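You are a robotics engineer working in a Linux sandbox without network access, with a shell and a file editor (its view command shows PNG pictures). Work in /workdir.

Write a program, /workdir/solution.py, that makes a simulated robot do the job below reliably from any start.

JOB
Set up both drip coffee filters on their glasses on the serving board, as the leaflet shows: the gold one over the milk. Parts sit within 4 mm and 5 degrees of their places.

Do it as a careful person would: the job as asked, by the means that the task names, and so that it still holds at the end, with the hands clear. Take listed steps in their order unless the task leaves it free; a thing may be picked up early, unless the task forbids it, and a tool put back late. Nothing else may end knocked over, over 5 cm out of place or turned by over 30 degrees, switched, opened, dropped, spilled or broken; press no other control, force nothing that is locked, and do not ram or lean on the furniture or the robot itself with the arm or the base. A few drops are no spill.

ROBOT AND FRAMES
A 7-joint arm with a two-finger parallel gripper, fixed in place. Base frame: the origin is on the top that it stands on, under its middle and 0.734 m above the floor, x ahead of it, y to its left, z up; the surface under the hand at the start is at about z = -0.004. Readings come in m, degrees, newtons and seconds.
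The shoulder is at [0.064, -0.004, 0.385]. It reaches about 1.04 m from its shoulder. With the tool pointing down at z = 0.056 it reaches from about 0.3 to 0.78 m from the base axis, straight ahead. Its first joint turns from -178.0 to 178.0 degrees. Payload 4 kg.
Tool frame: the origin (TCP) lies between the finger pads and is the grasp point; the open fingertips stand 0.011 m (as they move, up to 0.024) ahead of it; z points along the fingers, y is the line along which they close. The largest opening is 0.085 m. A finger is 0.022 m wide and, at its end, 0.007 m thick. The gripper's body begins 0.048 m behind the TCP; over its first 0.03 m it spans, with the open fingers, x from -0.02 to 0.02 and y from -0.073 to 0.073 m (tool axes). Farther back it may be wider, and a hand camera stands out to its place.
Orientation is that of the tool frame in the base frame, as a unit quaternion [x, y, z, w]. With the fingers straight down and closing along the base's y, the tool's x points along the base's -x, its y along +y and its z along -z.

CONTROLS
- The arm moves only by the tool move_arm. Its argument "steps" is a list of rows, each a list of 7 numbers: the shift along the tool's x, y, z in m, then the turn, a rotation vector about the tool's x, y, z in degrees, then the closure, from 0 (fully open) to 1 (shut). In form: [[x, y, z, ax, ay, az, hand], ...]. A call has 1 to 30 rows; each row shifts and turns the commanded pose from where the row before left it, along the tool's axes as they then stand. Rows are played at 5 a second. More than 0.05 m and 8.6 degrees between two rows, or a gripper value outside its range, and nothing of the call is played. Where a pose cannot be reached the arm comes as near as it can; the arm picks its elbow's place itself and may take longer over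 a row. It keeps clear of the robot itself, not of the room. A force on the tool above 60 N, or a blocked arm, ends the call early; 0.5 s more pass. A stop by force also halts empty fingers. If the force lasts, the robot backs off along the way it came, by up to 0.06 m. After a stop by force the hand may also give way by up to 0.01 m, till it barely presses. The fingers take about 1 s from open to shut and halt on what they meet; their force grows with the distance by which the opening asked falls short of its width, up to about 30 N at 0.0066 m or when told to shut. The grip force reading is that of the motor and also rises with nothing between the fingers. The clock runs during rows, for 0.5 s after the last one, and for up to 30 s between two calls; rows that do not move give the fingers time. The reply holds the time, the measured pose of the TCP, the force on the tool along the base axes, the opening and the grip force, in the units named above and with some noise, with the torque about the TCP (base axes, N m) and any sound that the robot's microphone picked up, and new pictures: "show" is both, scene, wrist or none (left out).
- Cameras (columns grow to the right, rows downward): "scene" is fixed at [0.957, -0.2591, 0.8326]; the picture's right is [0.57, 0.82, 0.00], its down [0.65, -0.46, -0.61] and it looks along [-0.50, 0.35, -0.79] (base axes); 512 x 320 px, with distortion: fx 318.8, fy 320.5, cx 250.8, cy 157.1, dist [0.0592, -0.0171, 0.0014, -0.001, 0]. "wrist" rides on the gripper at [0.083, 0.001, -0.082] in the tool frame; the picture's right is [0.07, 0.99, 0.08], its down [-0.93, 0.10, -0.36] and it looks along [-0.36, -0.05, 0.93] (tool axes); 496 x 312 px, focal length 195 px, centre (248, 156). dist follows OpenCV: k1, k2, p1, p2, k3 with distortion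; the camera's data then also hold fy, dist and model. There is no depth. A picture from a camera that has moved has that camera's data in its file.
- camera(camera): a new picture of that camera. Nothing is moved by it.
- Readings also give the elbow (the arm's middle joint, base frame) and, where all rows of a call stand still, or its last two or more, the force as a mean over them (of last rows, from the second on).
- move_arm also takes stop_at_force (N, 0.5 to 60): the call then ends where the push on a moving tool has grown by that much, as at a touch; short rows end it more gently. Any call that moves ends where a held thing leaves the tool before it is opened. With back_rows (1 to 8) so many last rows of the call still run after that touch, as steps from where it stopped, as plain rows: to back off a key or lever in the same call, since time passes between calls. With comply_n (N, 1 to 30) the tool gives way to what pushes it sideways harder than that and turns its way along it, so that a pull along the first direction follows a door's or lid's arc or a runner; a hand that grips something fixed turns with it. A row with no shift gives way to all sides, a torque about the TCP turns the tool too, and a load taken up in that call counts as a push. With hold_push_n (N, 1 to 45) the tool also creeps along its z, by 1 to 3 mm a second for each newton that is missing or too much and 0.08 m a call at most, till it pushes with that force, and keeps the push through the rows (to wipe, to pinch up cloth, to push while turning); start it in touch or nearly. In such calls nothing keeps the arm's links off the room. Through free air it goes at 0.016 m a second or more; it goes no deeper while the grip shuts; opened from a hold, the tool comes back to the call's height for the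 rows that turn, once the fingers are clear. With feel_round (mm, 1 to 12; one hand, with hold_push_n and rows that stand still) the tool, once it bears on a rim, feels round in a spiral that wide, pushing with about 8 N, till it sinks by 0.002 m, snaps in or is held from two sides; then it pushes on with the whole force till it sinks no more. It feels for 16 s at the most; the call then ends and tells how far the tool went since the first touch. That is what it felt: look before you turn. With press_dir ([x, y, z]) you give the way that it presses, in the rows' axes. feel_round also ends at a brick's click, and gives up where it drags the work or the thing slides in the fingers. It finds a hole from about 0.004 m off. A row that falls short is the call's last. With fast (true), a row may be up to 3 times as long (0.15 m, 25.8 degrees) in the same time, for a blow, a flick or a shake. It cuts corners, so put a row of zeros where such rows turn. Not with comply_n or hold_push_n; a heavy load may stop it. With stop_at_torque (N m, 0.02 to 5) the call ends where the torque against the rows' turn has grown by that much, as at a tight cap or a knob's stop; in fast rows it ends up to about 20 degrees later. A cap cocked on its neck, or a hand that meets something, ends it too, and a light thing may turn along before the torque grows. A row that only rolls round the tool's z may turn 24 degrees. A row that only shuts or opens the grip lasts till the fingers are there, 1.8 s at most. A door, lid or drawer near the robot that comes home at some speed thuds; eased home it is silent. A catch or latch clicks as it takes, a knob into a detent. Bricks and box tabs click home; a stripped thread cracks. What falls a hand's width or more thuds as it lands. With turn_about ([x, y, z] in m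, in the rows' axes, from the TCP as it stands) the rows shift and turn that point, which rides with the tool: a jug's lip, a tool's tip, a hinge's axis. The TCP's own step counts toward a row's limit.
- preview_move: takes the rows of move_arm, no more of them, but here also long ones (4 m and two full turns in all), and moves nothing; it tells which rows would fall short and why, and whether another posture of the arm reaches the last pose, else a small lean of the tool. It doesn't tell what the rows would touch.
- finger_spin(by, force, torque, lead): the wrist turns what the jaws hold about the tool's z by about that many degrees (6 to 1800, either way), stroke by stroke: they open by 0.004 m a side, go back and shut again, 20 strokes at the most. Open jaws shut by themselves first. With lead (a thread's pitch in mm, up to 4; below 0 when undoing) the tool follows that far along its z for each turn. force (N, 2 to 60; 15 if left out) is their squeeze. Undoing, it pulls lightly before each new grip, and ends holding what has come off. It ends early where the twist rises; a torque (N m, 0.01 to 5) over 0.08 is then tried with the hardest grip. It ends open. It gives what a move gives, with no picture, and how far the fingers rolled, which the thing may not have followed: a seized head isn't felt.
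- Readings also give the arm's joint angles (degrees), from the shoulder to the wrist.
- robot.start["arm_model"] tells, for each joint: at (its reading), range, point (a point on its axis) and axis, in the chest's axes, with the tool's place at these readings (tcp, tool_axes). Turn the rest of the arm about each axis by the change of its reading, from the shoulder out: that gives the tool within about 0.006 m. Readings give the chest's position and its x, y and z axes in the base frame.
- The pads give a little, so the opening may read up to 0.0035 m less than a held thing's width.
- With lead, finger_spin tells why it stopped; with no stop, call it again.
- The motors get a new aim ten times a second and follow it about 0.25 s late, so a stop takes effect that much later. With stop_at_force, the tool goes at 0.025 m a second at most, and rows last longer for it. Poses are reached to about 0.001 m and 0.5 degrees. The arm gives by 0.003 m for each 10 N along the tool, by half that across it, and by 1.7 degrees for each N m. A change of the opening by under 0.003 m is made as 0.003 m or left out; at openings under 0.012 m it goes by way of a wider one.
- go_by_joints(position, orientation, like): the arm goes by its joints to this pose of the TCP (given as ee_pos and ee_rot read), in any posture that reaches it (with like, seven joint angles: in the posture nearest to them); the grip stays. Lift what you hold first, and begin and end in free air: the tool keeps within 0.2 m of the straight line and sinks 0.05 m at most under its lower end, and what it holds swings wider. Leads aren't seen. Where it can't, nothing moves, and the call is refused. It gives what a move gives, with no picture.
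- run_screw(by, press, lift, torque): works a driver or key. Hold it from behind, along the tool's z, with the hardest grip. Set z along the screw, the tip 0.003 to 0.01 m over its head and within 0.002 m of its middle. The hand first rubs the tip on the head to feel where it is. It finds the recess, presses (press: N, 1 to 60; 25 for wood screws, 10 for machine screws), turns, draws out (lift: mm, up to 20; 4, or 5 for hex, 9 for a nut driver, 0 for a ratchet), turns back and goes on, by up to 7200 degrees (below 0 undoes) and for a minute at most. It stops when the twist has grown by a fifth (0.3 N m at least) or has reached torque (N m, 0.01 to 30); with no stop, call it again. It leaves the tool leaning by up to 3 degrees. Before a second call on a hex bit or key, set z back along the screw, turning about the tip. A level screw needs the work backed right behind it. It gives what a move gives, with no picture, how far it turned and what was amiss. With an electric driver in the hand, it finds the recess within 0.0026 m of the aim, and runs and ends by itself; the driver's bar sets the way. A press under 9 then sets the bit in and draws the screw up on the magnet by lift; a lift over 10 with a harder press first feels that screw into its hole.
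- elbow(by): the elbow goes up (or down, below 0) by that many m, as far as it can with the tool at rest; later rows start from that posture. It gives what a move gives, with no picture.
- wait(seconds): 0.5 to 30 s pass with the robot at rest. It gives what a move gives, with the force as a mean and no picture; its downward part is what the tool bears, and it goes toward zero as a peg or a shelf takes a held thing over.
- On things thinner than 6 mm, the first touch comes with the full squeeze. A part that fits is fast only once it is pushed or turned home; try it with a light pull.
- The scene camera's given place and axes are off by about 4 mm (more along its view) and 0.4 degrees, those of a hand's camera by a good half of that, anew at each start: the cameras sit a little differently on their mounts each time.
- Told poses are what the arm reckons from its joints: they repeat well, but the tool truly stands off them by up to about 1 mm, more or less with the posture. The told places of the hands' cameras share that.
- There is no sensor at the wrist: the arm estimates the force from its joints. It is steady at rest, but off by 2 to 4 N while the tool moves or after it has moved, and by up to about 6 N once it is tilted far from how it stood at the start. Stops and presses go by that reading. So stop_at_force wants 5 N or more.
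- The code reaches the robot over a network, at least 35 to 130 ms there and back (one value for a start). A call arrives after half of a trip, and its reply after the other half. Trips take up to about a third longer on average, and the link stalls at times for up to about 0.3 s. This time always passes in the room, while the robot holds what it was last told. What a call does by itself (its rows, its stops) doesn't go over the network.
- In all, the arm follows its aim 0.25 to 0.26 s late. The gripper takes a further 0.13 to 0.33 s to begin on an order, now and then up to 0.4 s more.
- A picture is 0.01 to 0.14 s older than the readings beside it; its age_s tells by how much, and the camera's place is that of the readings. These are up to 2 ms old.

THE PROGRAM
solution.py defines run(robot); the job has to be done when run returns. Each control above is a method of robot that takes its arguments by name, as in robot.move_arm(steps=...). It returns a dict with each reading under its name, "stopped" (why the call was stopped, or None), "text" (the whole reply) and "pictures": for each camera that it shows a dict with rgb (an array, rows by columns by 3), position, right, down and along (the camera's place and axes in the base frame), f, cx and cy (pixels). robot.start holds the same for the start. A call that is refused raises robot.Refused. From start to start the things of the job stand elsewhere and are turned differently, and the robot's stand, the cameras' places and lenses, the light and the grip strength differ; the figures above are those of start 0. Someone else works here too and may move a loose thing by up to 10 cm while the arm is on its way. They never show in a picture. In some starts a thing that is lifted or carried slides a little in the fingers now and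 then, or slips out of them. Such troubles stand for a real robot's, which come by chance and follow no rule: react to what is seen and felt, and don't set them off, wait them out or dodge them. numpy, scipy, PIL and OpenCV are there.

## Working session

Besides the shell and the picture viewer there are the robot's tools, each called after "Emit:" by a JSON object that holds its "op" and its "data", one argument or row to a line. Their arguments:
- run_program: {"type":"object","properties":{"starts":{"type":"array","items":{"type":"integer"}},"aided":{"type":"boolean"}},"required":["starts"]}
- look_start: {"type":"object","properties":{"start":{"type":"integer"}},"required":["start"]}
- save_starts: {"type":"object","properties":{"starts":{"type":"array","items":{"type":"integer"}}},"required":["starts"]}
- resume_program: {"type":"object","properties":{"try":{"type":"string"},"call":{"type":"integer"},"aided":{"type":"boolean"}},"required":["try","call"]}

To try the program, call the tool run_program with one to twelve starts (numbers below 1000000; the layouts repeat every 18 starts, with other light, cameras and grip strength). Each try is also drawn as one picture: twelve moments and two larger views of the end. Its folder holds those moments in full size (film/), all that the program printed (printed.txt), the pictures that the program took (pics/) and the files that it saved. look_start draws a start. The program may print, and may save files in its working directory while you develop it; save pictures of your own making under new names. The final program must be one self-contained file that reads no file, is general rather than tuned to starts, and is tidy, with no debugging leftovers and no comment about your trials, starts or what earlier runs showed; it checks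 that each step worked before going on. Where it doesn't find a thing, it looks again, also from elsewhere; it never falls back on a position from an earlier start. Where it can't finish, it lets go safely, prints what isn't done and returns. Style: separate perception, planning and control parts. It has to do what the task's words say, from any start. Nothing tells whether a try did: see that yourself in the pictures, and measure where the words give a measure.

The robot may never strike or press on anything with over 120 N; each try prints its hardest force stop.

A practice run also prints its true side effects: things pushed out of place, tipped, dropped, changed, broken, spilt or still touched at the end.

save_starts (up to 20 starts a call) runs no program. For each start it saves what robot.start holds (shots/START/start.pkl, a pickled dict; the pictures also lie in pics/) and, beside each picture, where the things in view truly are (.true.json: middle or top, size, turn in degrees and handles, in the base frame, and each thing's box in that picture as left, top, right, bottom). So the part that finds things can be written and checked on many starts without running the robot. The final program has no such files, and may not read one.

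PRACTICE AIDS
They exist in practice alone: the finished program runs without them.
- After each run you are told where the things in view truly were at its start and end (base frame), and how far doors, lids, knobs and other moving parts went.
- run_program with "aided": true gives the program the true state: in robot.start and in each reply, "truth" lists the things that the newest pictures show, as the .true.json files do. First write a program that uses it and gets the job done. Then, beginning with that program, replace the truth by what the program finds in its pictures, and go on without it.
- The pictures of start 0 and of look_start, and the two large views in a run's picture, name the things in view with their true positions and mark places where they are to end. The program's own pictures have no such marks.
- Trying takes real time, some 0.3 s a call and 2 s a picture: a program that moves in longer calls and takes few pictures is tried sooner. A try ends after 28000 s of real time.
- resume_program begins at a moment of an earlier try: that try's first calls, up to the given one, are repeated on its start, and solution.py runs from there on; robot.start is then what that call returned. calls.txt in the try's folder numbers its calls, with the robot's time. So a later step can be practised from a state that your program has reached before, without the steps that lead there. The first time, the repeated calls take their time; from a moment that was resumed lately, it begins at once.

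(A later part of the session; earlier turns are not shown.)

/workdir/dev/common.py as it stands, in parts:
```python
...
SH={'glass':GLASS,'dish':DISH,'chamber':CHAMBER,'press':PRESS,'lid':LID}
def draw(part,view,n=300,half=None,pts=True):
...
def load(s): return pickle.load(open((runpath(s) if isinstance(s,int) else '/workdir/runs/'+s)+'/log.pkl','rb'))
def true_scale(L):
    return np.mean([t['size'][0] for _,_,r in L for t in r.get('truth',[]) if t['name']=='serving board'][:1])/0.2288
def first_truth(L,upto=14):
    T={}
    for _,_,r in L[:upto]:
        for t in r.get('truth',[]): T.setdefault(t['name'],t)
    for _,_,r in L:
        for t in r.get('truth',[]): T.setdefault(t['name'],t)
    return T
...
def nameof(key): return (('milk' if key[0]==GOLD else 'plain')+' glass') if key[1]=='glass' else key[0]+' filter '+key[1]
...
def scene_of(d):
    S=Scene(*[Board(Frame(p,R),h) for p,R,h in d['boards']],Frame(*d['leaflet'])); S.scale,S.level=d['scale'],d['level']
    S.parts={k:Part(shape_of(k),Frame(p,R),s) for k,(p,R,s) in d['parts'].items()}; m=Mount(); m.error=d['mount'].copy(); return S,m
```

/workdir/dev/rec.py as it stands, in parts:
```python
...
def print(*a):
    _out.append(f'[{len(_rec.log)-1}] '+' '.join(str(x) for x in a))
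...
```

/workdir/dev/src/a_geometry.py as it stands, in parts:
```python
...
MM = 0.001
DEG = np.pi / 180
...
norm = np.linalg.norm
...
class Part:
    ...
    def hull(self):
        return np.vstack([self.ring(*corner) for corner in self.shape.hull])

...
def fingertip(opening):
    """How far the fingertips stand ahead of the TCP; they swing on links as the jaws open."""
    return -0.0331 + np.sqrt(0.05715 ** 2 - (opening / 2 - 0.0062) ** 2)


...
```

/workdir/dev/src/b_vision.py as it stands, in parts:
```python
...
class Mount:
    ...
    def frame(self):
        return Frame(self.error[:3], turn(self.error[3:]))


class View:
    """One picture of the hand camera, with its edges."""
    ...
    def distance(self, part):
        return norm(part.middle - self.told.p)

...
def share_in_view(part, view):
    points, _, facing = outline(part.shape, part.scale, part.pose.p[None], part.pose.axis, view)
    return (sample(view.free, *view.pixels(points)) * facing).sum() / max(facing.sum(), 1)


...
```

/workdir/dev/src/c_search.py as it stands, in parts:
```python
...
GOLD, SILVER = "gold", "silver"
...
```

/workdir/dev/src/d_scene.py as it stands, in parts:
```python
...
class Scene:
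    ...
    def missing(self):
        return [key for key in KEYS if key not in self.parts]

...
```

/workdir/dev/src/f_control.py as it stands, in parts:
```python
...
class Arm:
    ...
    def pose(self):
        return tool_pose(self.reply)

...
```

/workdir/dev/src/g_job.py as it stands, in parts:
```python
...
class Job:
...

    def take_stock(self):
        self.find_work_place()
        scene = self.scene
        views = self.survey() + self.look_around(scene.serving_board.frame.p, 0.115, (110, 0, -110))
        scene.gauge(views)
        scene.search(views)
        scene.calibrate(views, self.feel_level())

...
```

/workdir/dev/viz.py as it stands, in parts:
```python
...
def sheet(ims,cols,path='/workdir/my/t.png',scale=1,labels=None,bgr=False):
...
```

View /workdir/my/t.png

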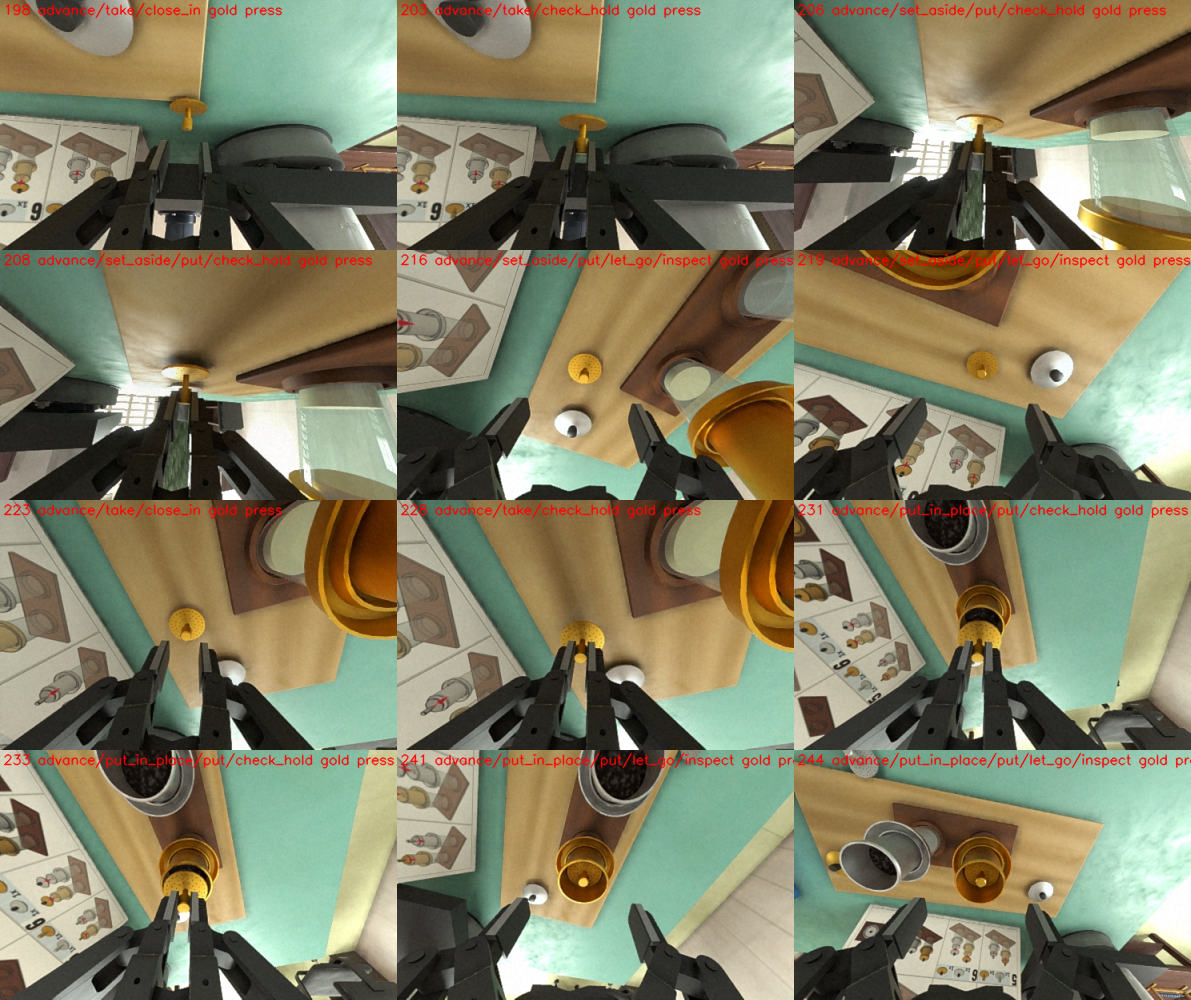

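Emit:
{"op": "run_program", "data": {
  "starts": [1,2,21,22,23,24,25,27,28,29,30,31],
  "aided": true
}}

```text
start 1: the program ran to its end; ended at 351 s after 225 calls; force stops 0; side effects: none; picture: runs/012_start1/film.png
truly, at the start (base frame, m): milk glass middle [0.57, 0.198, 0.043], turned -85.0 degrees; gold filter dish middle [0.188, 0.073, 0.013], turned 100.0 degrees; gold filter chamber middle [0.289, 0.189, 0.031], turned -85.0 degrees; gold filter press middle [0.278, 0.085, 0.018], turned 136.0 degrees; gold filter lid middle [0.225, 0.204, 0.018], turned 17.0 degrees; plain glass middle [0.481, 0.225, 0.043], turned -13.0 degrees; silver filter dish middle [0.686, 0.027, 0.013], turned -17.0 degrees; silver filter chamber middle [0.366, 0.217, 0.031], turned -103.0 degrees; silver filter press middle [0.54, -0.038, 0.006], turned 25.0 degrees; silver filter lid middle [0.65, 0.177, 0.018], turned 30.0 degrees; serving board middle [0.423, 0.088, 0.013], turned -6.0 degrees; coffee work board middle [0.426, 0.125, -0.001], turned -6.0 degrees
truly, at the end (base frame, m): milk glass middle [0.37, 0.093, 0.052], turned -85.0 degrees; gold filter dish middle [0.188, 0.073, 0.013], turned 100.0 degrees; gold filter chamber middle [0.289, 0.189, 0.031], turned -85.0 degrees; gold filter press middle [0.278, 0.085, 0.018], turned 136.0 degrees; gold filter lid middle [0.225, 0.204, 0.018], turned 17.0 degrees; plain glass middle [0.455, 0.236, 0.043], turned -39.0 degrees; silver filter dish middle [0.686, 0.027, 0.013], turned -17.0 degrees; silver filter chamber middle [0.366, 0.217, 0.031], turned -103.0 degrees; silver filter press middle [0.54, -0.038, 0.006], turned 25.0 degrees; silver filter lid middle [0.65,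 0.177, 0.018], turned 30.0 degrees; yellow t-shirt middle [0.917, 0.093, 0.029], its own corners (two of the hem, then the upper outer ends) [[0.997, 0.089, -0.002], [0.924, 0.088, -0.002], [0.878, 0.196, -0.002], [0.964, 0.011, -0.002]], the middle of its top edge [0.836, 0.124, 0.002], 21% lying open; blue washing tray middle [0.921, 0.102, 0.019], turned 84.0 degrees; serving board middle [0.423, 0.088, 0.013], turned -6.0 degrees; leaflet middle [0.539, 0.392, 0.125], turned -13.0 degrees; coffee work board middle [0.426, 0.125, -0.001], turned -6.0 degrees
[72]   meas silver glass close_in [-6.3 -3.9 -1.4] tilt 10.7 23.4 0.34
[72] advance(('silver', 'glass'),): there is no way for the hand
[97] advance(('silver', 'glass'),): there is no way for the hand
[122] advance(('silver', 'glass'),): there is no way for the hand
[146]   meas silver glass review [4.7 0.9 3.7] tilt 23.4 2.7 0.4
[150]   meas silver glass close_in [ -1.4   1.  -13.4] tilt 2.7 21.0 0.33
[150] advance(('silver', 'glass'),): there is no way for the hand
[175] advance(('silver', 'glass'),): there is no way for the hand
[200] advance(('silver', 'glass'),): there is no way for the hand
[224]   meas silver glass review [ 1.5 -0.8 12.5] tilt 21.0 2.8 0.4
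[225] Not done. Not in place: silver glass, gold dish, silver dish, gold chamber, silver chamber, gold press, silver press, gold lid, silver lid
[225] cpu 38

start 2: the program ran to its end; ended at 519 s after 297 calls; force stops 0; side effects: none; picture: runs/012_start2/film.png
truly, at the start (base frame, m): milk glass middle [0.561, 0.299, 0.048], turned -11.0 degrees; gold filter dish middle [0.195, 0.145, 0.017], turned 167.0 degrees; gold filter chamber middle [0.349, 0.317, 0.036], turned 95.0 degrees; gold filter press middle [0.277, 0.142, 0.023], turned 178.0 degrees; gold filter lid middle [0.659, 0.285, 0.023], turned 144.0 degrees; plain glass middle [0.273, 0.32, 0.048], turned -54.0 degrees; silver filter dish middle [0.725, 0.116, 0.017], turned 115.0 degrees; silver filter chamber middle [0.466, 0.327, 0.036], turned -126.0 degrees; silver filter press middle [0.468, 0.081, 0.012], turned -77.0 degrees; silver filter lid middle [0.163, 0.309, 0.023], turned 141.0 degrees; serving board middle [0.431, 0.192, 0.018], turned 2.0 degrees
truly, at the end (base frame, m): milk glass middle [0.378, 0.19, 0.057], turned -11.0 degrees; gold filter dish middle [0.378, 0.191, 0.099], turned 168.0 degrees; gold filter chamber middle [0.378, 0.19, 0.125], turned 95.0 degrees; gold filter lid middle [0.377, 0.189, 0.159], turned 144.0 degrees; plain glass middle [0.484, 0.196, 0.057], turned -58.0 degrees; silver filter dish middle [0.484, 0.195, 0.099], turned 117.0 degrees; silver filter chamber middle [0.485, 0.195, 0.125], turned -126.0 degrees; silver filter lid middle [0.485, 0.195, 0.159], turned 121.0 degrees; serving board middle [0.432, 0.193, 0.018], turned 3.0 degrees; coffee work board middle [0.43, 0.232, 0.004], turned 2.0 degrees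; leaflet middle [0.413, 0.506, 0.131], turned 7.0 degrees
[297] Both filters are set up on their glasses.
[297] cpu 43

start 21: the program ran to its end; ended at 316 s after 188 calls; force stops 0; side effects: none; picture: runs/012_start21/film.png
truly, at the start (base frame, m): milk glass middle [0.272, 0.362, 0.053], turned 136.0 degrees; gold filter dish middle [0.18, 0.167, 0.018], turned 61.0 degrees; gold filter chamber middle [0.371, 0.309, 0.039], turned -31.0 degrees; gold filter press middle [0.261, 0.178, 0.025], turned -39.0 degrees; gold filter lid middle [0.172, 0.339, 0.024], turned -132.0 degrees; plain glass middle [0.524, 0.363, 0.053], turned -28.0 degrees; silver filter dish middle [0.681, 0.14, 0.016], turned -174.0 degrees; silver filter chamber middle [0.442, 0.374, 0.039], turned 27.0 degrees; silver filter press middle [0.563, 0.228, 0.025], turned -56.0 degrees; silver filter lid middle [0.626, 0.34, 0.024], turned -9.0 degrees; serving board middle [0.41, 0.211, 0.019], turned 5.0 degrees; coffee work board middle [0.406, 0.249, 0.003], turned 5.0 degrees; leaflet middle [0.425, 0.525, 0.13], turned 2.0 degrees
truly, at the end (base frame, m): milk glass middle [0.35, 0.206, 0.063], turned 137.0 degrees; gold filter dish middle [0.18, 0.167, 0.018], turned 61.0 degrees; gold filter chamber middle [0.371, 0.309, 0.039], turned -31.0 degrees; gold filter press middle [0.261, 0.178, 0.025], turned -39.0 degrees; gold filter lid middle [0.172, 0.339, 0.024], turned -132.0 degrees; plain glass middle [0.524, 0.363, 0.053], turned -28.0 degrees; silver filter dish middle [0.683, 0.113, 0.009], turned -175.0 degrees; silver filter chamber middle [0.442, 0.374, 0.039], turned 27.0 degrees; silver filter press middle [0.563, 0.228, 0.025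], turned -56.0 degrees; silver filter lid middle [0.626, 0.34, 0.024], turned -9.0 degrees; serving board middle [0.41, 0.211, 0.019], turned 5.0 degrees; coffee work board middle [0.406, 0.249, 0.003], turned 5.0 degrees; yellow t-shirt middle [0.895, 0.308, 0.033], its own corners (two of the hem, then the upper outer ends) [[0.974, 0.319, 0.003], [0.902, 0.305, 0.003], [0.838, 0.401, 0.002], [0.956, 0.236, 0.002]], the middle of its top edge [0.81, 0.323, 0.006], 21% lying open; blue washing tray middle [0.897, 0.317, 0.023], turned 95.0 degrees
[68]   LOST gold seat review 0.42
[89]   LOST silver dish review 0.17
[95]   meas silver dish inspect [-0.3  0.6  1.2] tilt 0.0 5.5 0.89
[95] advance(('gold', 'glass'),): it or its place was not found
[118] advance(('gold', 'glass'),): it or its place was not found
[141] advance(('gold', 'glass'),): it or its place was not found
[164] advance(('gold', 'glass'),): it or its place was not found
[188] Not done. Not in place: gold glass, silver glass, gold dish, silver dish, gold chamber, silver chamber, gold press, silver press, gold lid, silver lid
[188] cpu 41

start 22: the program ran to its end; ended at 440 s after 275 calls; force stops 0; side effects: none; picture: runs/012_start22/film.png
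truly, at the start (base frame, m): milk glass middle [0.509, 0.188, 0.044], turned -26.0 degrees; gold filter dish middle [0.219, 0.07, 0.014], turned -63.0 degrees; gold filter chamber middle [0.419, 0.216, 0.032], turned 32.0 degrees; gold filter press middle [0.607, 0.089, 0.019], turned 24.0 degrees; gold filter lid middle [0.175, 0.279, 0.013], turned 136.0 degrees; plain glass middle [0.574, 0.224, 0.044], turned -92.0 degrees; silver filter dish middle [0.712, 0.047, 0.014], turned -66.0 degrees; silver filter chamber middle [0.338, 0.241, 0.032], turned 5.0 degrees; silver filter press middle [0.308, 0.059, 0.019], turned 100.0 degrees; silver filter lid middle [0.701, 0.165, 0.019], turned 19.0 degrees; leaflet middle [0.491, 0.406, 0.127], turned -3.0 degrees; coffee work board middle [0.452, 0.132, 0.0], turned -2.0 degrees; serving board middle [0.451, 0.094, 0.014], turned -2.0 degrees
truly, at the end (base frame, m): milk glass middle [0.398, 0.096, 0.053], turned -26.0 degrees; gold filter dish middle [0.219, 0.07, 0.014], turned -63.0 degrees; gold filter chamber middle [0.419, 0.216, 0.032], turned 32.0 degrees; gold filter press middle [0.607, 0.089, 0.019], turned 24.0 degrees; gold filter lid middle [0.174, 0.279, 0.013], turned 137.0 degrees; plain glass middle [0.503, 0.092, 0.053], turned -92.0 degrees; silver filter dish middle [0.712, 0.047, 0.014], turned -66.0 degrees; silver filter chamber middle [0.338, 0.241, 0.032], turned 5.0 degrees; silver filter press middle [0.308, 0.059, 0.019], turned 100.0 degrees; silver filter lid middle [0.701, 0.165, 0.019], turned 19.0 degrees; serving board middle [0.451, 0.094, 0.014], turned -2.0 degrees; coffee work board middle [0.452, 0.132, 0.0], turned -2.0 degrees; leaflet middle [0.491, 0.406, 0.127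], turned -3.0 degrees
[50]   LOST gold lid review 0.4
[50] advance(('gold', 'glass'),): something is no longer where it was
[80]   meas gold lid inspect [ 0.6 -0.4  1.1] tilt 19.3 17.5 0.95
[109]   meas silver glass close_in [ -2.9   0.6 -11. ] tilt 12.1 19.9 0.41
[109] advance(('silver', 'glass'),): there is no way for the hand
[134] advance(('silver', 'glass'),): there is no way for the hand
[158]   LOST silver glass review 0.16
[164]   meas silver glass inspect [0. 0. 0.] tilt 0.0 0.0 0.54
[189]   LOST silver glass inspect 0.78
[216]   LOST silver glass inspect 0.79
[216] advance(('silver', 'glass'),): it or its place was not found
[245]   LOST silver glass inspect 0.79
[245] advance(('silver', 'glass'),): it or its place was not found
[274]   LOST silver glass inspect 0.79
[275] Not done. Not in place: silver glass, gold dish, silver dish, gold chamber, silver chamber, gold press, silver press, gold lid, silver lid
[275] cpu 44

start 23: the program ran to its end; ended at 296 s after 184 calls; force stops 0; side effects: none; picture: runs/012_start23/film.png
truly, at the start (base frame, m): milk glass middle [0.505, 0.145, 0.046], turned 38.0 degrees; gold filter dish middle [0.759, 0.176, 0.013], turned -67.0 degrees; gold filter chamber middle [0.426, 0.12, 0.032], turned -162.0 degrees; gold filter press middle [0.473, -0.1, 0.019], turned 126.0 degrees; gold filter lid middle [0.301, -0.003, 0.018], turned -174.0 degrees; plain glass middle [0.588, 0.206, 0.046], turned -17.0 degrees; silver filter dish middle [0.401, -0.134, 0.013], turned 132.0 degrees; silver filter chamber middle [0.366, 0.034, 0.032], turned -98.0 degrees; silver filter press middle [0.741, 0.045, 0.007], turned -138.0 degrees; silver filter lid middle [0.663, 0.291, 0.018], turned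 -106.0 degrees; leaflet middle [0.345, 0.262, 0.125], turned 46.0 degrees; coffee work board middle [0.536, 0.066, -0.002], turned 43.0 degrees
truly, at the end (base frame, m): milk glass middle [0.52, -0.001, 0.055], turned 38.0 degrees; gold filter dish middle [0.759, 0.176, 0.013], turned -67.0 degrees; gold filter chamber middle [0.426, 0.12, 0.032], turned -162.0 degrees; gold filter press middle [0.473, -0.1, 0.019], turned 126.0 degrees; gold filter lid middle [0.301, -0.003, 0.018], turned -174.0 degrees; plain glass middle [0.588, 0.206, 0.046], turned -17.0 degrees; silver filter dish middle [0.401, -0.134, 0.013], turned 132.0 degrees; silver filter chamber middle [0.366, 0.034, 0.032], turned -98.0 degrees; silver filter press middle [0.741, 0.045, 0.007], turned -138.0 degrees; silver filter lid middle [0.663, 0.291, 0.018], turned -106.0 degrees; serving board middle [0.563, 0.038, 0.013], turned 43.0 degrees; coffee work board middle [0.536, 0.066, -0.002], turned 43.0 degrees; yellow t-shirt middle [0.883, 0.415, 0.029], its own corners (two of the hem, then the upper outer ends) [[0.938, 0.472, -0.002], [0.891, 0.417, -0.002], [0.78, 0.453, -0.002], [0.976, 0.396, -0.002]], the middle of its top edge [0.806, 0.374, 0.002], 21% lying open
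[70]   LOST gold seat review 0.44
[91] advance(('gold', 'glass'),): it or its place was not found
[114] advance(('gold', 'glass'),): it or its place was not found
[137] advance(('gold', 'glass'),): it or its place was not found
[160] advance(('gold', 'glass'),): it or its place was not found
[184] Not done. Not in place: gold glass, silver glass, gold dish, silver dish, gold chamber, silver chamber, gold press, silver press, gold lid, silver lid
[184] cpu 38

start 24: the program ran to its end; ended at 363 s after 219 calls; force stops 0; side effects: none; picture: runs/012_start24/film.png
truly, at the start (base frame, m): milk glass middle [0.371, -0.33, 0.053], turned 104.0 degrees; gold filter dish middle [0.173, -0.17, 0.019], turned 67.0 degrees; gold filter chamber middle [0.56, -0.297, 0.04], turned 38.0 degrees; gold filter press middle [0.253, -0.205, 0.026], turned 156.0 degrees; gold filter lid middle [0.713, -0.314, 0.021], turned -95.0 degrees; plain glass middle [0.288, -0.355, 0.053], turned -112.0 degrees; silver filter dish middle [0.644, -0.148, 0.019], turned 132.0 degrees; silver filter chamber middle [0.463, -0.31, 0.04], turned -2.0 degrees; silver filter press middle [0.562, -0.156, 0.026], turned -153.0 degrees; silver filter lid middle [0.178, -0.283, 0.025], turned 160.0 degrees; leaflet middle [0.388, -0.511, 0.132], turned -174.0 degrees; coffee work board middle [0.415, -0.228, 0.005], turned -174.0 degrees; serving board middle [0.411, -0.19, 0.02], turned -174.0 degrees
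truly, at the end (base frame, m): milk glass middle [0.469, -0.183, 0.063], turned 105.0 degrees; gold filter dish middle [0.173, -0.17, 0.019], turned 67.0 degrees; gold filter chamber middle [0.56, -0.297, 0.04], turned 38.0 degrees; gold filter press middle [0.253, -0.205, 0.026], turned 156.0 degrees; gold filter lid middle [0.714, -0.314, 0.021], turned -95.0 degrees; plain glass middle [0.288, -0.355, 0.053], turned -112.0 degrees; silver filter dish middle [0.644, -0.148, 0.019], turned 132.0 degrees; silver filter chamber middle [0.463, -0.31, 0.04], turned -2.0 degrees; silver filter press middle [0.562, -0.156, 0.026], turned -153.0 degrees; silver filter lid middle [0.178, -0.283, 0.025], turned 160.0 degrees; serving board middle [0.411, -0.19, 0.02], turned -174.0 degrees; coffee work board middle [0.415, -0.228, 0.005], turned -174.0 degrees
[51]   LOST silver glass review 0.25
[51] advance(('gold', 'glass'),): something is no longer where it was
[81]   meas silver glass inspect [-0.3 -0.2  0.1] tilt 0.0 0.0 0.49
[85]   LOST silver glass review 0.24
[85] advance(('gold', 'glass'),): something is no longer where it was
[115]   meas silver glass inspect [-0.3 -0.4 -0.1] tilt 0.0 0.0 0.48
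[119]   LOST silver glass review 0.25
[119] advance(('gold', 'glass'),): something is no longer where it was
[149]   meas silver glass inspect [-0.1 -0.1  0. ] tilt 0.0 0.0 0.51
[174]   LOST gold seat review 0.38
[195] advance(('gold', 'glass'),): it or its place was not found
[219] Not done. Not in place: gold glass, silver glass, gold dish, silver dish, gold chamber, silver chamber, gold press, silver press, gold lid, silver lid
[219] cpu 41

start 25: the program ran to its end; ended at 566 s after 342 calls; force stops 0; side effects: none; picture: runs/012_start25/film.png
truly, at the start (base frame, m): milk glass middle [0.25, -0.293, 0.046], turned 125.0 degrees; gold filter dish middle [0.145, -0.667, 0.016], turned -170.0 degrees; gold filter chamber middle [0.252, -0.565, 0.034], turned 73.0 degrees; gold filter press middle [0.108, -0.278, 0.022], turned -147.0 degrees; gold filter lid middle [0.315, -0.178, 0.021], turned -90.0 degrees; plain glass middle [0.254, -0.366, 0.046], turned 47.0 degrees; silver filter dish middle [0.146, -0.215, 0.016], turned 70.0 degrees; silver filter chamber middle [0.25, -0.498, 0.034], turned 125.0 degrees; silver filter press middle [0.112, -0.575, 0.022], turned 174.0 degrees; silver filter lid middle [0.235, -0.662, 0.021], turned -93.0 degrees; leaflet middle [0.437, -0.464, 0.129], turned -91.0 degrees; coffee work board middle [0.186, -0.433, 0.002], turned -93.0 degrees
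truly, at the end (base frame, m): milk glass middle [0.146, -0.377, 0.055], turned 125.0 degrees; gold filter dish middle [0.145, -0.667, 0.016], turned -170.0 degrees; gold filter chamber middle [0.205, -0.551, 0.033], turned 139.0 degrees; gold filter press middle [0.108, -0.278, 0.022], turned -147.0 degrees; gold filter lid middle [0.315, -0.178, 0.021], turned -90.0 degrees; plain glass middle [0.138, -0.481, 0.055], turned 46.0 degrees; silver filter dish middle [0.146, -0.215, 0.016], turned 70.0 degrees; silver filter chamber middle [0.25, -0.498, 0.034], turned 125.0 degrees; silver filter press middle [0.112, -0.575, 0.022], turned 174.0 degrees; silver filter lid middle [0.235, -0.662, 0.021], turned -93.0 degrees; serving board middle [0.142, -0.429, 0.017], turned -94.0 degrees; coffee work board middle [0.186, -0.433, 0.002], turned -93.0 degrees; leaflet middle [0.437, -0.464, 0.129], turned -91.0 degrees; yellow t-shirt middle [0.18, -0.925, 0.032], its own corners (two of the hem, then the upper outer ends) [[0.181, -1.004, 0.002], [0.176, -0.931, 0.002], [0.28, -0.88, 0.002], [0.101, -0.976, 0.002]], the middle of its top edge [0.207, -0.842, 0.006], 21% lying open; blue washing tray middle [0.189, -0.928, 0.02], turned -3.0 degrees
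didn't shut on it
[152]   meas silver lid review [-5.9 -0.5 -0. ] tilt 0.0 0.0 0.95
[156]   meas gold dish close_in [-9.  -0.3 -3. ] tilt 0.0 1.7 0.9
[156]   meas silver lid review [-5.6  0.3 -0. ] tilt 0.0 0.0 0.86
[159]   meas gold dish close_in [ 8.8 -1.3  3. ] tilt 1.7 0.0 0.87
[159]   meas silver lid review [ 9.9 -3.9  0.1] tilt 0.0 8.1 0.66
[167] advance(('gold', 'dish'),): the jaws didn't shut on it
[191]   meas silver lid review [-4.   3.6 -0.1] tilt 8.1 0.0 0.94
[195]   meas gold dish close_in [-8.6 -0.6  0. ] tilt 0.0 0.0 0.81
[195]   meas silver lid review [-5.9  0.3 -0. ] tilt 0.0 0.0 0.87
[203] advance(('gold', 'dish'),): the jaws didn't shut on it
[227]   meas silver lid review [ 5.9 -0.2  0. ] tilt 0.0 0.0 0.94
[231]   meas gold dish close_in [ 7.5  1.2 -4. ] tilt 0.0 1.8 0.87
[231]   meas silver lid review [5.4 0.7 0. ] tilt 0.0 0.0 0.98
[234]   meas gold dish close_in [-7.  -2.7  4. ] tilt 1.8 0.0 0.92
[234]   meas silver lid review [-10.7  -2.5  -0. ] tilt 0.0 0.0 0.87
[237]   meas gold dish close_in [ 9.8  2.5 -0. ] tilt 0.0 0.0 0.86
[237]   meas silver lid review [ 9.6  1.6 -0.7] tilt 0.0 7.3 0.71
[245] advance(('gold', 'dish'),): the jaws didn't shut on it
[275]   LOST gold chamber inspect 0.06
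[284] advance(('gold', 'dish'),): the jaws didn't shut on it
[317] advance(('gold', 'dish'),): the jaws didn't shut on it
[342] Not done. Not in place: gold dish, silver dish, gold chamber, silver chamber, gold press, silver press, gold lid, silver lid
[342] cpu 52

start 27: the program ran to its end; ended at 431 s after 260 calls; force stops 0; side effects: none; picture: runs/012_start27/film.png
truly, at the start (base frame, m): milk glass middle [0.587, 0.375, 0.05], turned -106.0 degrees; gold filter dish middle [0.714, 0.2, 0.018], turned -83.0 degrees; gold filter chamber middle [0.506, 0.345, 0.037], turned 80.0 degrees; gold filter press middle [0.318, 0.219, 0.024], turned -111.0 degrees; gold filter lid middle [0.187, 0.344, 0.023], turned 76.0 degrees; plain glass middle [0.398, 0.375, 0.05], turned -175.0 degrees; silver filter dish middle [0.251, 0.18, 0.018], turned 168.0 degrees; silver filter chamber middle [0.298, 0.33, 0.037], turned -166.0 degrees; silver filter press middle [0.569, 0.137, 0.018], turned -174.0 degrees; silver filter lid middle [0.687, 0.326, 0.023], turned 163.0 degrees; serving board middle [0.469, 0.232, 0.018], turned 5.0 degrees; coffee work board middle [0.466, 0.27, 0.004], turned 5.0 degrees; leaflet middle [0.454, 0.538, 0.131], turned 4.0 degrees
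truly, at the end (base frame, m): milk glass middle [0.415, 0.227, 0.058], turned -106.0 degrees; gold filter dish middle [0.714, 0.2, 0.018], turned -83.0 degrees; gold filter chamber middle [0.506, 0.345, 0.037], turned 80.0 degrees; gold filter press middle [0.318, 0.219, 0.024], turned -111.0 degrees; gold filter lid middle [0.187, 0.344, 0.023], turned 76.0 degrees; plain glass middle [0.524, 0.236, 0.058], turned -176.0 degrees; silver filter dish middle [0.251, 0.18, 0.018], turned 168.0 degrees; silver filter chamber middle [0.298, 0.33, 0.037], turned -166.0 degrees; silver filter press middle [0.569, 0.137, 0.018], turned -174.0 degrees; silver filter lid middle [0.687, 0.326, 0.023], turned 163.0 degrees; serving board middle [0.469, 0.232, 0.018], turned 5.0 degrees; coffee work board middle [0.466, 0.27, 0.004], turned 5.0 degrees; leaflet middle [0.454, 0.538, 0.131], turned 4.0 degrees
[115]   LOST silver glass inspect 0.74
[143]   LOST silver glass inspect 0.75
[143] advance(('silver', 'glass'),): it or its place was not found
[172]   LOST silver glass inspect 0.76
[172] advance(('silver', 'glass'),): it or its place was not found
[201]   LOST silver glass inspect 0.74
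[201] advance(('silver', 'glass'),): it or its place was not found
[230]   LOST silver glass inspect 0.75
[230] advance(('silver', 'glass'),): it or its place was not found
[259]   LOST silver glass inspect 0.75
[260] Not done. Not in place: silver glass, gold dish, silver dish, gold chamber, silver chamber, gold press, silver press, gold lid, silver lid
[260] cpu 63

start 28: the program ran to its end; ended at 537 s after 298 calls; force stops 0; side effects: none; picture: runs/012_start28/film.png
truly, at the start (base frame, m): milk glass middle [0.515, 0.188, 0.047], turned -3.0 degrees; gold filter dish middle [0.251, 0.067, 0.014], turned 98.0 degrees; gold filter chamber middle [0.642, 0.178, 0.034], turned -96.0 degrees; gold filter press middle [0.325, 0.026, 0.02], turned 30.0 degrees; gold filter lid middle [0.712, 0.129, 0.019], turned 32.0 degrees; plain glass middle [0.428, 0.165, 0.047], turned -83.0 degrees; silver filter dish middle [0.729, -0.079, 0.01], turned -120.0 degrees; silver filter chamber middle [0.349, 0.165, 0.034], turned -85.0 degrees; silver filter press middle [0.586, -0.084, 0.009], turned -180.0 degrees; silver filter lid middle [0.279, 0.215, 0.019], turned -135.0 degrees
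truly, at the end (base frame, m): milk glass middle [0.427, 0.048, 0.056], turned -3.0 degrees; gold filter dish middle [0.428, 0.048, 0.1], turned 100.0 degrees; gold filter chamber middle [0.429, 0.049, 0.128], turned -96.0 degrees; gold filter lid middle [0.429, 0.048, 0.165], turned 32.0 degrees; plain glass middle [0.541, 0.038, 0.056], turned -83.0 degrees; silver filter dish middle [0.541, 0.037, 0.1], turned -120.0 degrees; silver filter chamber middle [0.541, 0.037, 0.128], turned -85.0 degrees; silver filter lid middle [0.542, 0.038, 0.165], turned -146.0 degrees; serving board middle [0.485, 0.043, 0.014], turned -5.0 degrees; coffee work board middle [0.488, 0.082, 0.0], turned -5.0 degrees; leaflet middle [0.569, 0.353, 0.127], turned -6.0 degrees
[298] Both filters are set up on their glasses.
[298] cpu 46

start 29: the program ran to its end; ended at 579 s after 331 calls; force stops 0; side effects: none; picture: runs/012_start29/film.png
truly, at the start (base frame, m): milk glass middle [0.493, 0.286, 0.051], turned -12.0 degrees; gold filter dish middle [0.239, 0.049, 0.01], turned 154.0 degrees; gold filter chamber middle [0.371, 0.308, 0.038], turned -38.0 degrees; gold filter press middle [0.274, 0.168, 0.024], turned -121.0 degrees; gold filter lid middle [0.656, 0.274, 0.024], turned -15.0 degrees; plain glass middle [0.276, 0.27, 0.051], turned -156.0 degrees; silver filter dish middle [0.689, 0.096, 0.015], turned -63.0 degrees; silver filter chamber middle [0.564, 0.303, 0.038], turned 106.0 degrees; silver filter press middle [0.697, 0.181, 0.024], turned -160.0 degrees; silver filter lid middle [0.212, 0.323, 0.024], turned 111.0 degrees; serving board middle [0.439, 0.177, 0.019], turned 4.0 degrees; coffee work board middle [0.437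, 0.215, 0.005], turned 4.0 degrees; leaflet middle [0.41, 0.487, 0.132], turned 4.0 degrees
truly, at the end (base frame, m): milk glass middle [0.383, 0.174, 0.059], turned -11.0 degrees; gold filter dish middle [0.383, 0.174, 0.102], turned 125.0 degrees; gold filter chamber middle [0.384, 0.173, 0.129], turned -38.0 degrees; gold filter lid middle [0.383, 0.173, 0.165], turned -15.0 degrees; plain glass middle [0.495, 0.182, 0.059], turned -156.0 degrees; silver filter dish middle [0.495, 0.183, 0.102], turned -65.0 degrees; silver filter chamber middle [0.495, 0.181, 0.129], turned 106.0 degrees; silver filter lid middle [0.494, 0.181, 0.165], turned 101.0 degrees; serving board middle [0.439, 0.177, 0.019], turned 4.0 degrees; coffee work board middle [0.437, 0.215, 0.005], turned 4.0 degrees; leaflet middle [0.41, 0.487, 0.132], turned 4.0 degrees
[146]   LOST gold chamber close_in 0.04
[146] advance(('gold', 'chamber'),): something is no longer where it was
[176]   meas gold chamber inspect [ 0.5 -0.3  0. ] tilt 0.0 0.0 0.82
[331] Both filters are set up on their glasses.
[331] cpu 46

start 30: the simulator could not run this start; take another

start 31: the program ran to its end; ended at 558 s after 302 calls; force stops 0; side effects: none; picture: runs/012_start31/film.png
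truly, at the start (base frame, m): milk glass middle [0.585, -0.271, 0.049], turned -178.0 degrees; gold filter dish middle [0.252, -0.075, 0.018], turned -54.0 degrees; gold filter chamber middle [0.449, -0.105, 0.037], turned -175.0 degrees; gold filter press middle [0.53, -0.363, 0.024], turned 103.0 degrees; gold filter lid middle [0.342, 0.088, 0.017], turned -120.0 degrees; plain glass middle [0.395, -0.003, 0.049], turned -95.0 degrees; silver filter dish middle [0.577, -0.459, 0.018], turned -59.0 degrees; silver filter chamber middle [0.534, -0.156, 0.037], turned 26.0 degrees; silver filter press middle [0.31, -0.123, 0.024], turned -64.0 degrees; silver filter lid middle [0.623, -0.354, 0.023], turned 5.0 degrees; serving board middle [0.416, -0.239, 0.018], turned -46.0 degrees; coffee work board middle [0.444, -0.213, 0.004], turned -46.0 degrees; leaflet middle [0.648, -0.027, 0.131], turned -48.0 degrees
truly, at the end (base frame, m): milk glass middle [0.377, -0.201, 0.058], turned -178.0 degrees; gold filter dish middle [0.378, -0.202, 0.1], turned -55.0 degrees; gold filter chamber middle [0.379, -0.2, 0.127], turned -176.0 degrees; gold filter lid middle [0.379, -0.201, 0.162], turned -145.0 degrees; plain glass middle [0.453, -0.279, 0.058], turned -106.0 degrees; silver filter dish middle [0.453, -0.279, 0.1], turned -60.0 degrees; silver filter chamber middle [0.453, -0.278, 0.127], turned 27.0 degrees; silver filter lid middle [0.454, -0.279, 0.162], turned 5.0 degrees; serving board middle [0.416, -0.24, 0.018], turned -46.0 degrees; coffee work board middle [0.444, -0.213, 0.004], turned -46.0 degrees; leaflet middle [0.648, -0.027, 0.131], turned -48.0 degrees
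[302] Both filters are set up on their glasses.
[302] cpu 41
```

```bash
cd /workdir/dev; cat >> common.py <<'E'
def runs(*pats): return sorted(d.split('/')[-1] for a in pats for d in glob.glob('/workdir/runs/'+a+'*') if os.path.exists(d+'/log.pkl'))
def pics(L,f): return [(i,r) for i,(n,k,r) in enumerate(L) if i and 'wrist' in r.get('pictures',{}) and f(r.get('tag') or '')]
E
cat > t.py <<'E'
from common import *
np.set_printoptions(precision=1)
for d in runs('011','012'):
    L=load(d); T=first_truth(L,40); sc=true_scale(L)
    sn=next(r['snap'] for _,_,r in L if (r.get('tag') or '').startswith('advance')); S,m=scene_of(sn)
    lev=np.median([t['centre'][2]-SH[n.split()[-1]].hull[-1][1]*MM*sc/2 for n,t in T.items() if n.split()[-1] in SH])
    touches=[(r['ee_pos'][2]-fingertip(.012)-lev)*1000 for _,_,r in L if 'feel_level' in (r.get('tag') or '') and r.get('stopped')]
    print(d,f"sc {100*(S.scale/sc-1):.1f}",'touch',np.array(touches),'mount',m.error*1000,[f"{k[0][0]}{k[1]} e{e:.1f} t{p.tilt/DEG:.0f}/{T[nameof(k)]['tilt']}" for k,p in S.parts.items() if k[1]!='seat' for e in [norm(p.middle-T[nameof(k)]['centre'])*1000] if e>2 or abs(p.tilt/DEG-T[nameof(k)]['tilt'])>2.5])
L=load('012_start25')
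for i,(n,k,r) in enumerate(L):
    if 'feel_level' in (r.get('tag') or '') and 'ee_pos' in r: print(i,len(k['steps']),r['ee_pos'],r['ft_force'],r['stopped'])
E
python t.py
```

```text
011_start0 sc -0.3 touch [0.8 0.7] mount [ 1.8 -0.9  1.  -1.1 -2.1 -2.5] []
011_start8 sc -0.1 touch [0.2 0.1] mount [ 0.5  1.3  3.8 -2.8  1.  -3.5] ['gpress e3.6 t23/21']
012_start1 sc -0.3 touch [0.6 0.6] mount [ 0.7  1.3 -0.4  1.5 -2.1  5.8] ['sglass e367.3 t11/0']
012_start2 sc 0.0 touch [0.6 0.6] mount [ 3.   0.2  0.2 -3.2  2.1 -1.5] []
012_start21 sc -0.3 touch [0.6 0.6] mount [ 0.4 -1.2 -3.6  0.8 -0.4 -4.1] []
012_start22 sc -0.2 touch [0.3 0.3] mount [ 1.   0.5 -1.4 -3.1 -4.5  1.3] ['glid e290.1 t18/18', 'sglass e297.0 t12/0']
012_start23 sc 0.0 touch [ 0.2 -0.1] mount [ 4.4 -2.3  1.9 -0.9 -1.4 -3.2] []
012_start24 sc -0.1 touch [ 0.1 -0. ] mount [ 1.3 -2.8  3.8  0.6  1.8  1.6] []
012_start25 sc -0.6 touch [28.  13.3 12.9] mount [-0.8  1.3 -6.8 -0.3  1.8 -4.9] ['gchamber e13.3 t0/0', 'schamber e13.3 t0/0', 'gdish e13.1 t0/0', 'sdish e13.2 t0/0', 'slid e13.1 t0/0', 'glid e13.1 t0/0', 'gglass e13.3 t0/0', 'spress e12.6 t0/0', 'gpress e12.5 t0/0', 'sglass e13.3 t0/0']
012_start27 sc -0.4 touch [-0.3 -0.4] mount [-0.3  0.  -1.7 -5.   1.8  5. ] ['glid e499.9 t0/0']
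012_start28 sc -0.5 touch [-0.6 -0.8] mount [-0.5 -2.1 -1.  -6.6 -1.  -0.2] []
012_start29 sc -0.4 touch [0.6 0.3] mount [-2.7 -1.4  1.5 -4.1 -1.1 -2.3] ['spress e2.3 t0/0']
012_start31 sc -0.1 touch [-0.2 -0.2] mount [ 3.1 -0.9 -1.5  0.2  0.6  4.7] []
37 2 [0.1436, -0.4305, 0.131] [1.0, -0.1, -0.3] None
39 15 [0.1799, -0.5896, 0.0604] [-0.5, -1.9, 4.3] None
40 30 [0.1799, -0.5915, 0.0601] [0.3, -1.3, 0.8] stopped in row 8: the force on the tool changed by as much as was asked; the commanded pose now lies on the row's line, as far along as the tool got
41 4 [0.18, -0.5914, 0.0651] [0.9, 0.6, -0.7] None
42 30 [0.1799, -0.5919, 0.0454] [0.5, 0.8, -0.3] stopped in row 26: the force on the tool changed by as much as was asked; the commanded pose now lies on the row's line, as far along as the tool got
43 4 [0.1801, -0.5911, 0.0507] [0.3, 1.2, -1.4] None
44 30 [0.1801, -0.5919, 0.045] [-0.4, 0.3, 0.6] stopped in row 11: the force on the tool changed by as much as was asked; the commanded pose now lies on the row's line, as far along as the tool got
45 4 [0.1798, -0.5906, 0.0505] [1.5, 1.5, -0.8] None
```

```bash
cd /workdir/dev; cat > t.py <<'E'
from common import *
np.set_printoptions(precision=3)
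ims=[];lab=[]
for d,key in(('012_start1',(SILVER,'glass')),('012_start22',(SILVER,'glass')),('012_start22',(GOLD,'lid')),('012_start27',(GOLD,'lid'))):
    L=load(d); sn=next(r['snap'] for _,_,r in L if (r.get('tag') or '').startswith('advance')); S,m=scene_of(sn); p=S.parts[key]
    h=[(i,tuple(t['centre'])) for i,(_,_,r) in enumerate(L[:80]) for t in r.get('truth',[]) if t['name']==nameof(key)]
    print(d,key,p.middle,[a for a,b in zip(h,[(0,0)]+h) if a[1]!=b[1]])
    V=sorted((View(r,m) for i,r in pics(L,lambda t:t in('take_stock/survey','take_stock'))),key=lambda v:v.distance(p)-share_in_view(p,v))
    ims+=[draw(p,v,200) for v in V[:3]]
L=load('012_start25'); T={}
for i,(_,_,r) in enumerate(L):
    for t in r.get('truth',[]):
        if t['name'] in T and norm(np.subtract(T[t['name']],t['centre']))>.002 and 'glass' not in t['name']: print(i,t['name'],T[t['name']],t['centre'])
        T[t['name']]=t['centre']
S,m=scene_of(L[39][2]['snap']); print(S.level,S.scale/true_scale(L),m.error,S.missing(),S.serving_board.frame.p,S.serving_board.half,{k[0][0]+k[1]:p.pose.p for k,p in S.parts.items()})
sheet(ims,6)
E
python t.py
```

```text
012_start1 ('silver', 'glass') [0.848 0.22  0.023] [(0, (0.481, 0.225, 0.043)), (54, (0.455, 0.236, 0.043))]
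012_start22 ('silver', 'glass') [0.87  0.25  0.037] [(0, (0.574, 0.224, 0.044))]
012_start22 ('gold', 'lid') [0.398 0.094 0.021] [(0, (0.175, 0.279, 0.013)), (43, (0.174, 0.279, 0.013))]
012_start27 ('gold', 'lid') [0.687 0.325 0.023] [(0, (0.187, 0.344, 0.023))]
39 gold filter chamber [0.252, -0.565, 0.034] [0.194, -0.558, 0.042]
39 serving board [0.146, -0.431, 0.017] [0.142, -0.429, 0.017]
40 gold filter chamber [0.194, -0.558, 0.042] [0.197, -0.562, 0.041]
41 gold filter chamber [0.197, -0.562, 0.041] [0.199, -0.559, 0.042]
42 gold filter chamber [0.199, -0.559, 0.042] [0.204, -0.551, 0.033]
0.016008704120863543 0.9932600010335116 [-0.    -0.001 -0.002 -0.003 -0.    -0.005] [] [ 0.145 -0.433  0.016] [0.11  0.055] {'gseat': array([ 0.148, -0.379,  0.024]), 'sseat': array([ 0.144, -0.483,  0.024]), 'gchamber': array([ 0.251, -0.565,  0.016]), 'schamber': array([ 0.25 , -0.498,  0.016]), 'gdish': array([ 0.144, -0.667,  0.016]), 'sdish': array([ 0.146, -0.216,  0.016]), 'slid': array([ 0.234, -0.662,  0.016]), 'glid': array([ 0.314, -0.179,  0.016]), 'gglass': array([ 0.25 , -0.294,  0.016]), 'spress': array([ 0.112, -0.575,  0.016]), 'gpress': array([ 0.108, -0.278,  0.016]), 'sglass': array([ 0.254, -0.366,  0.016])}
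```

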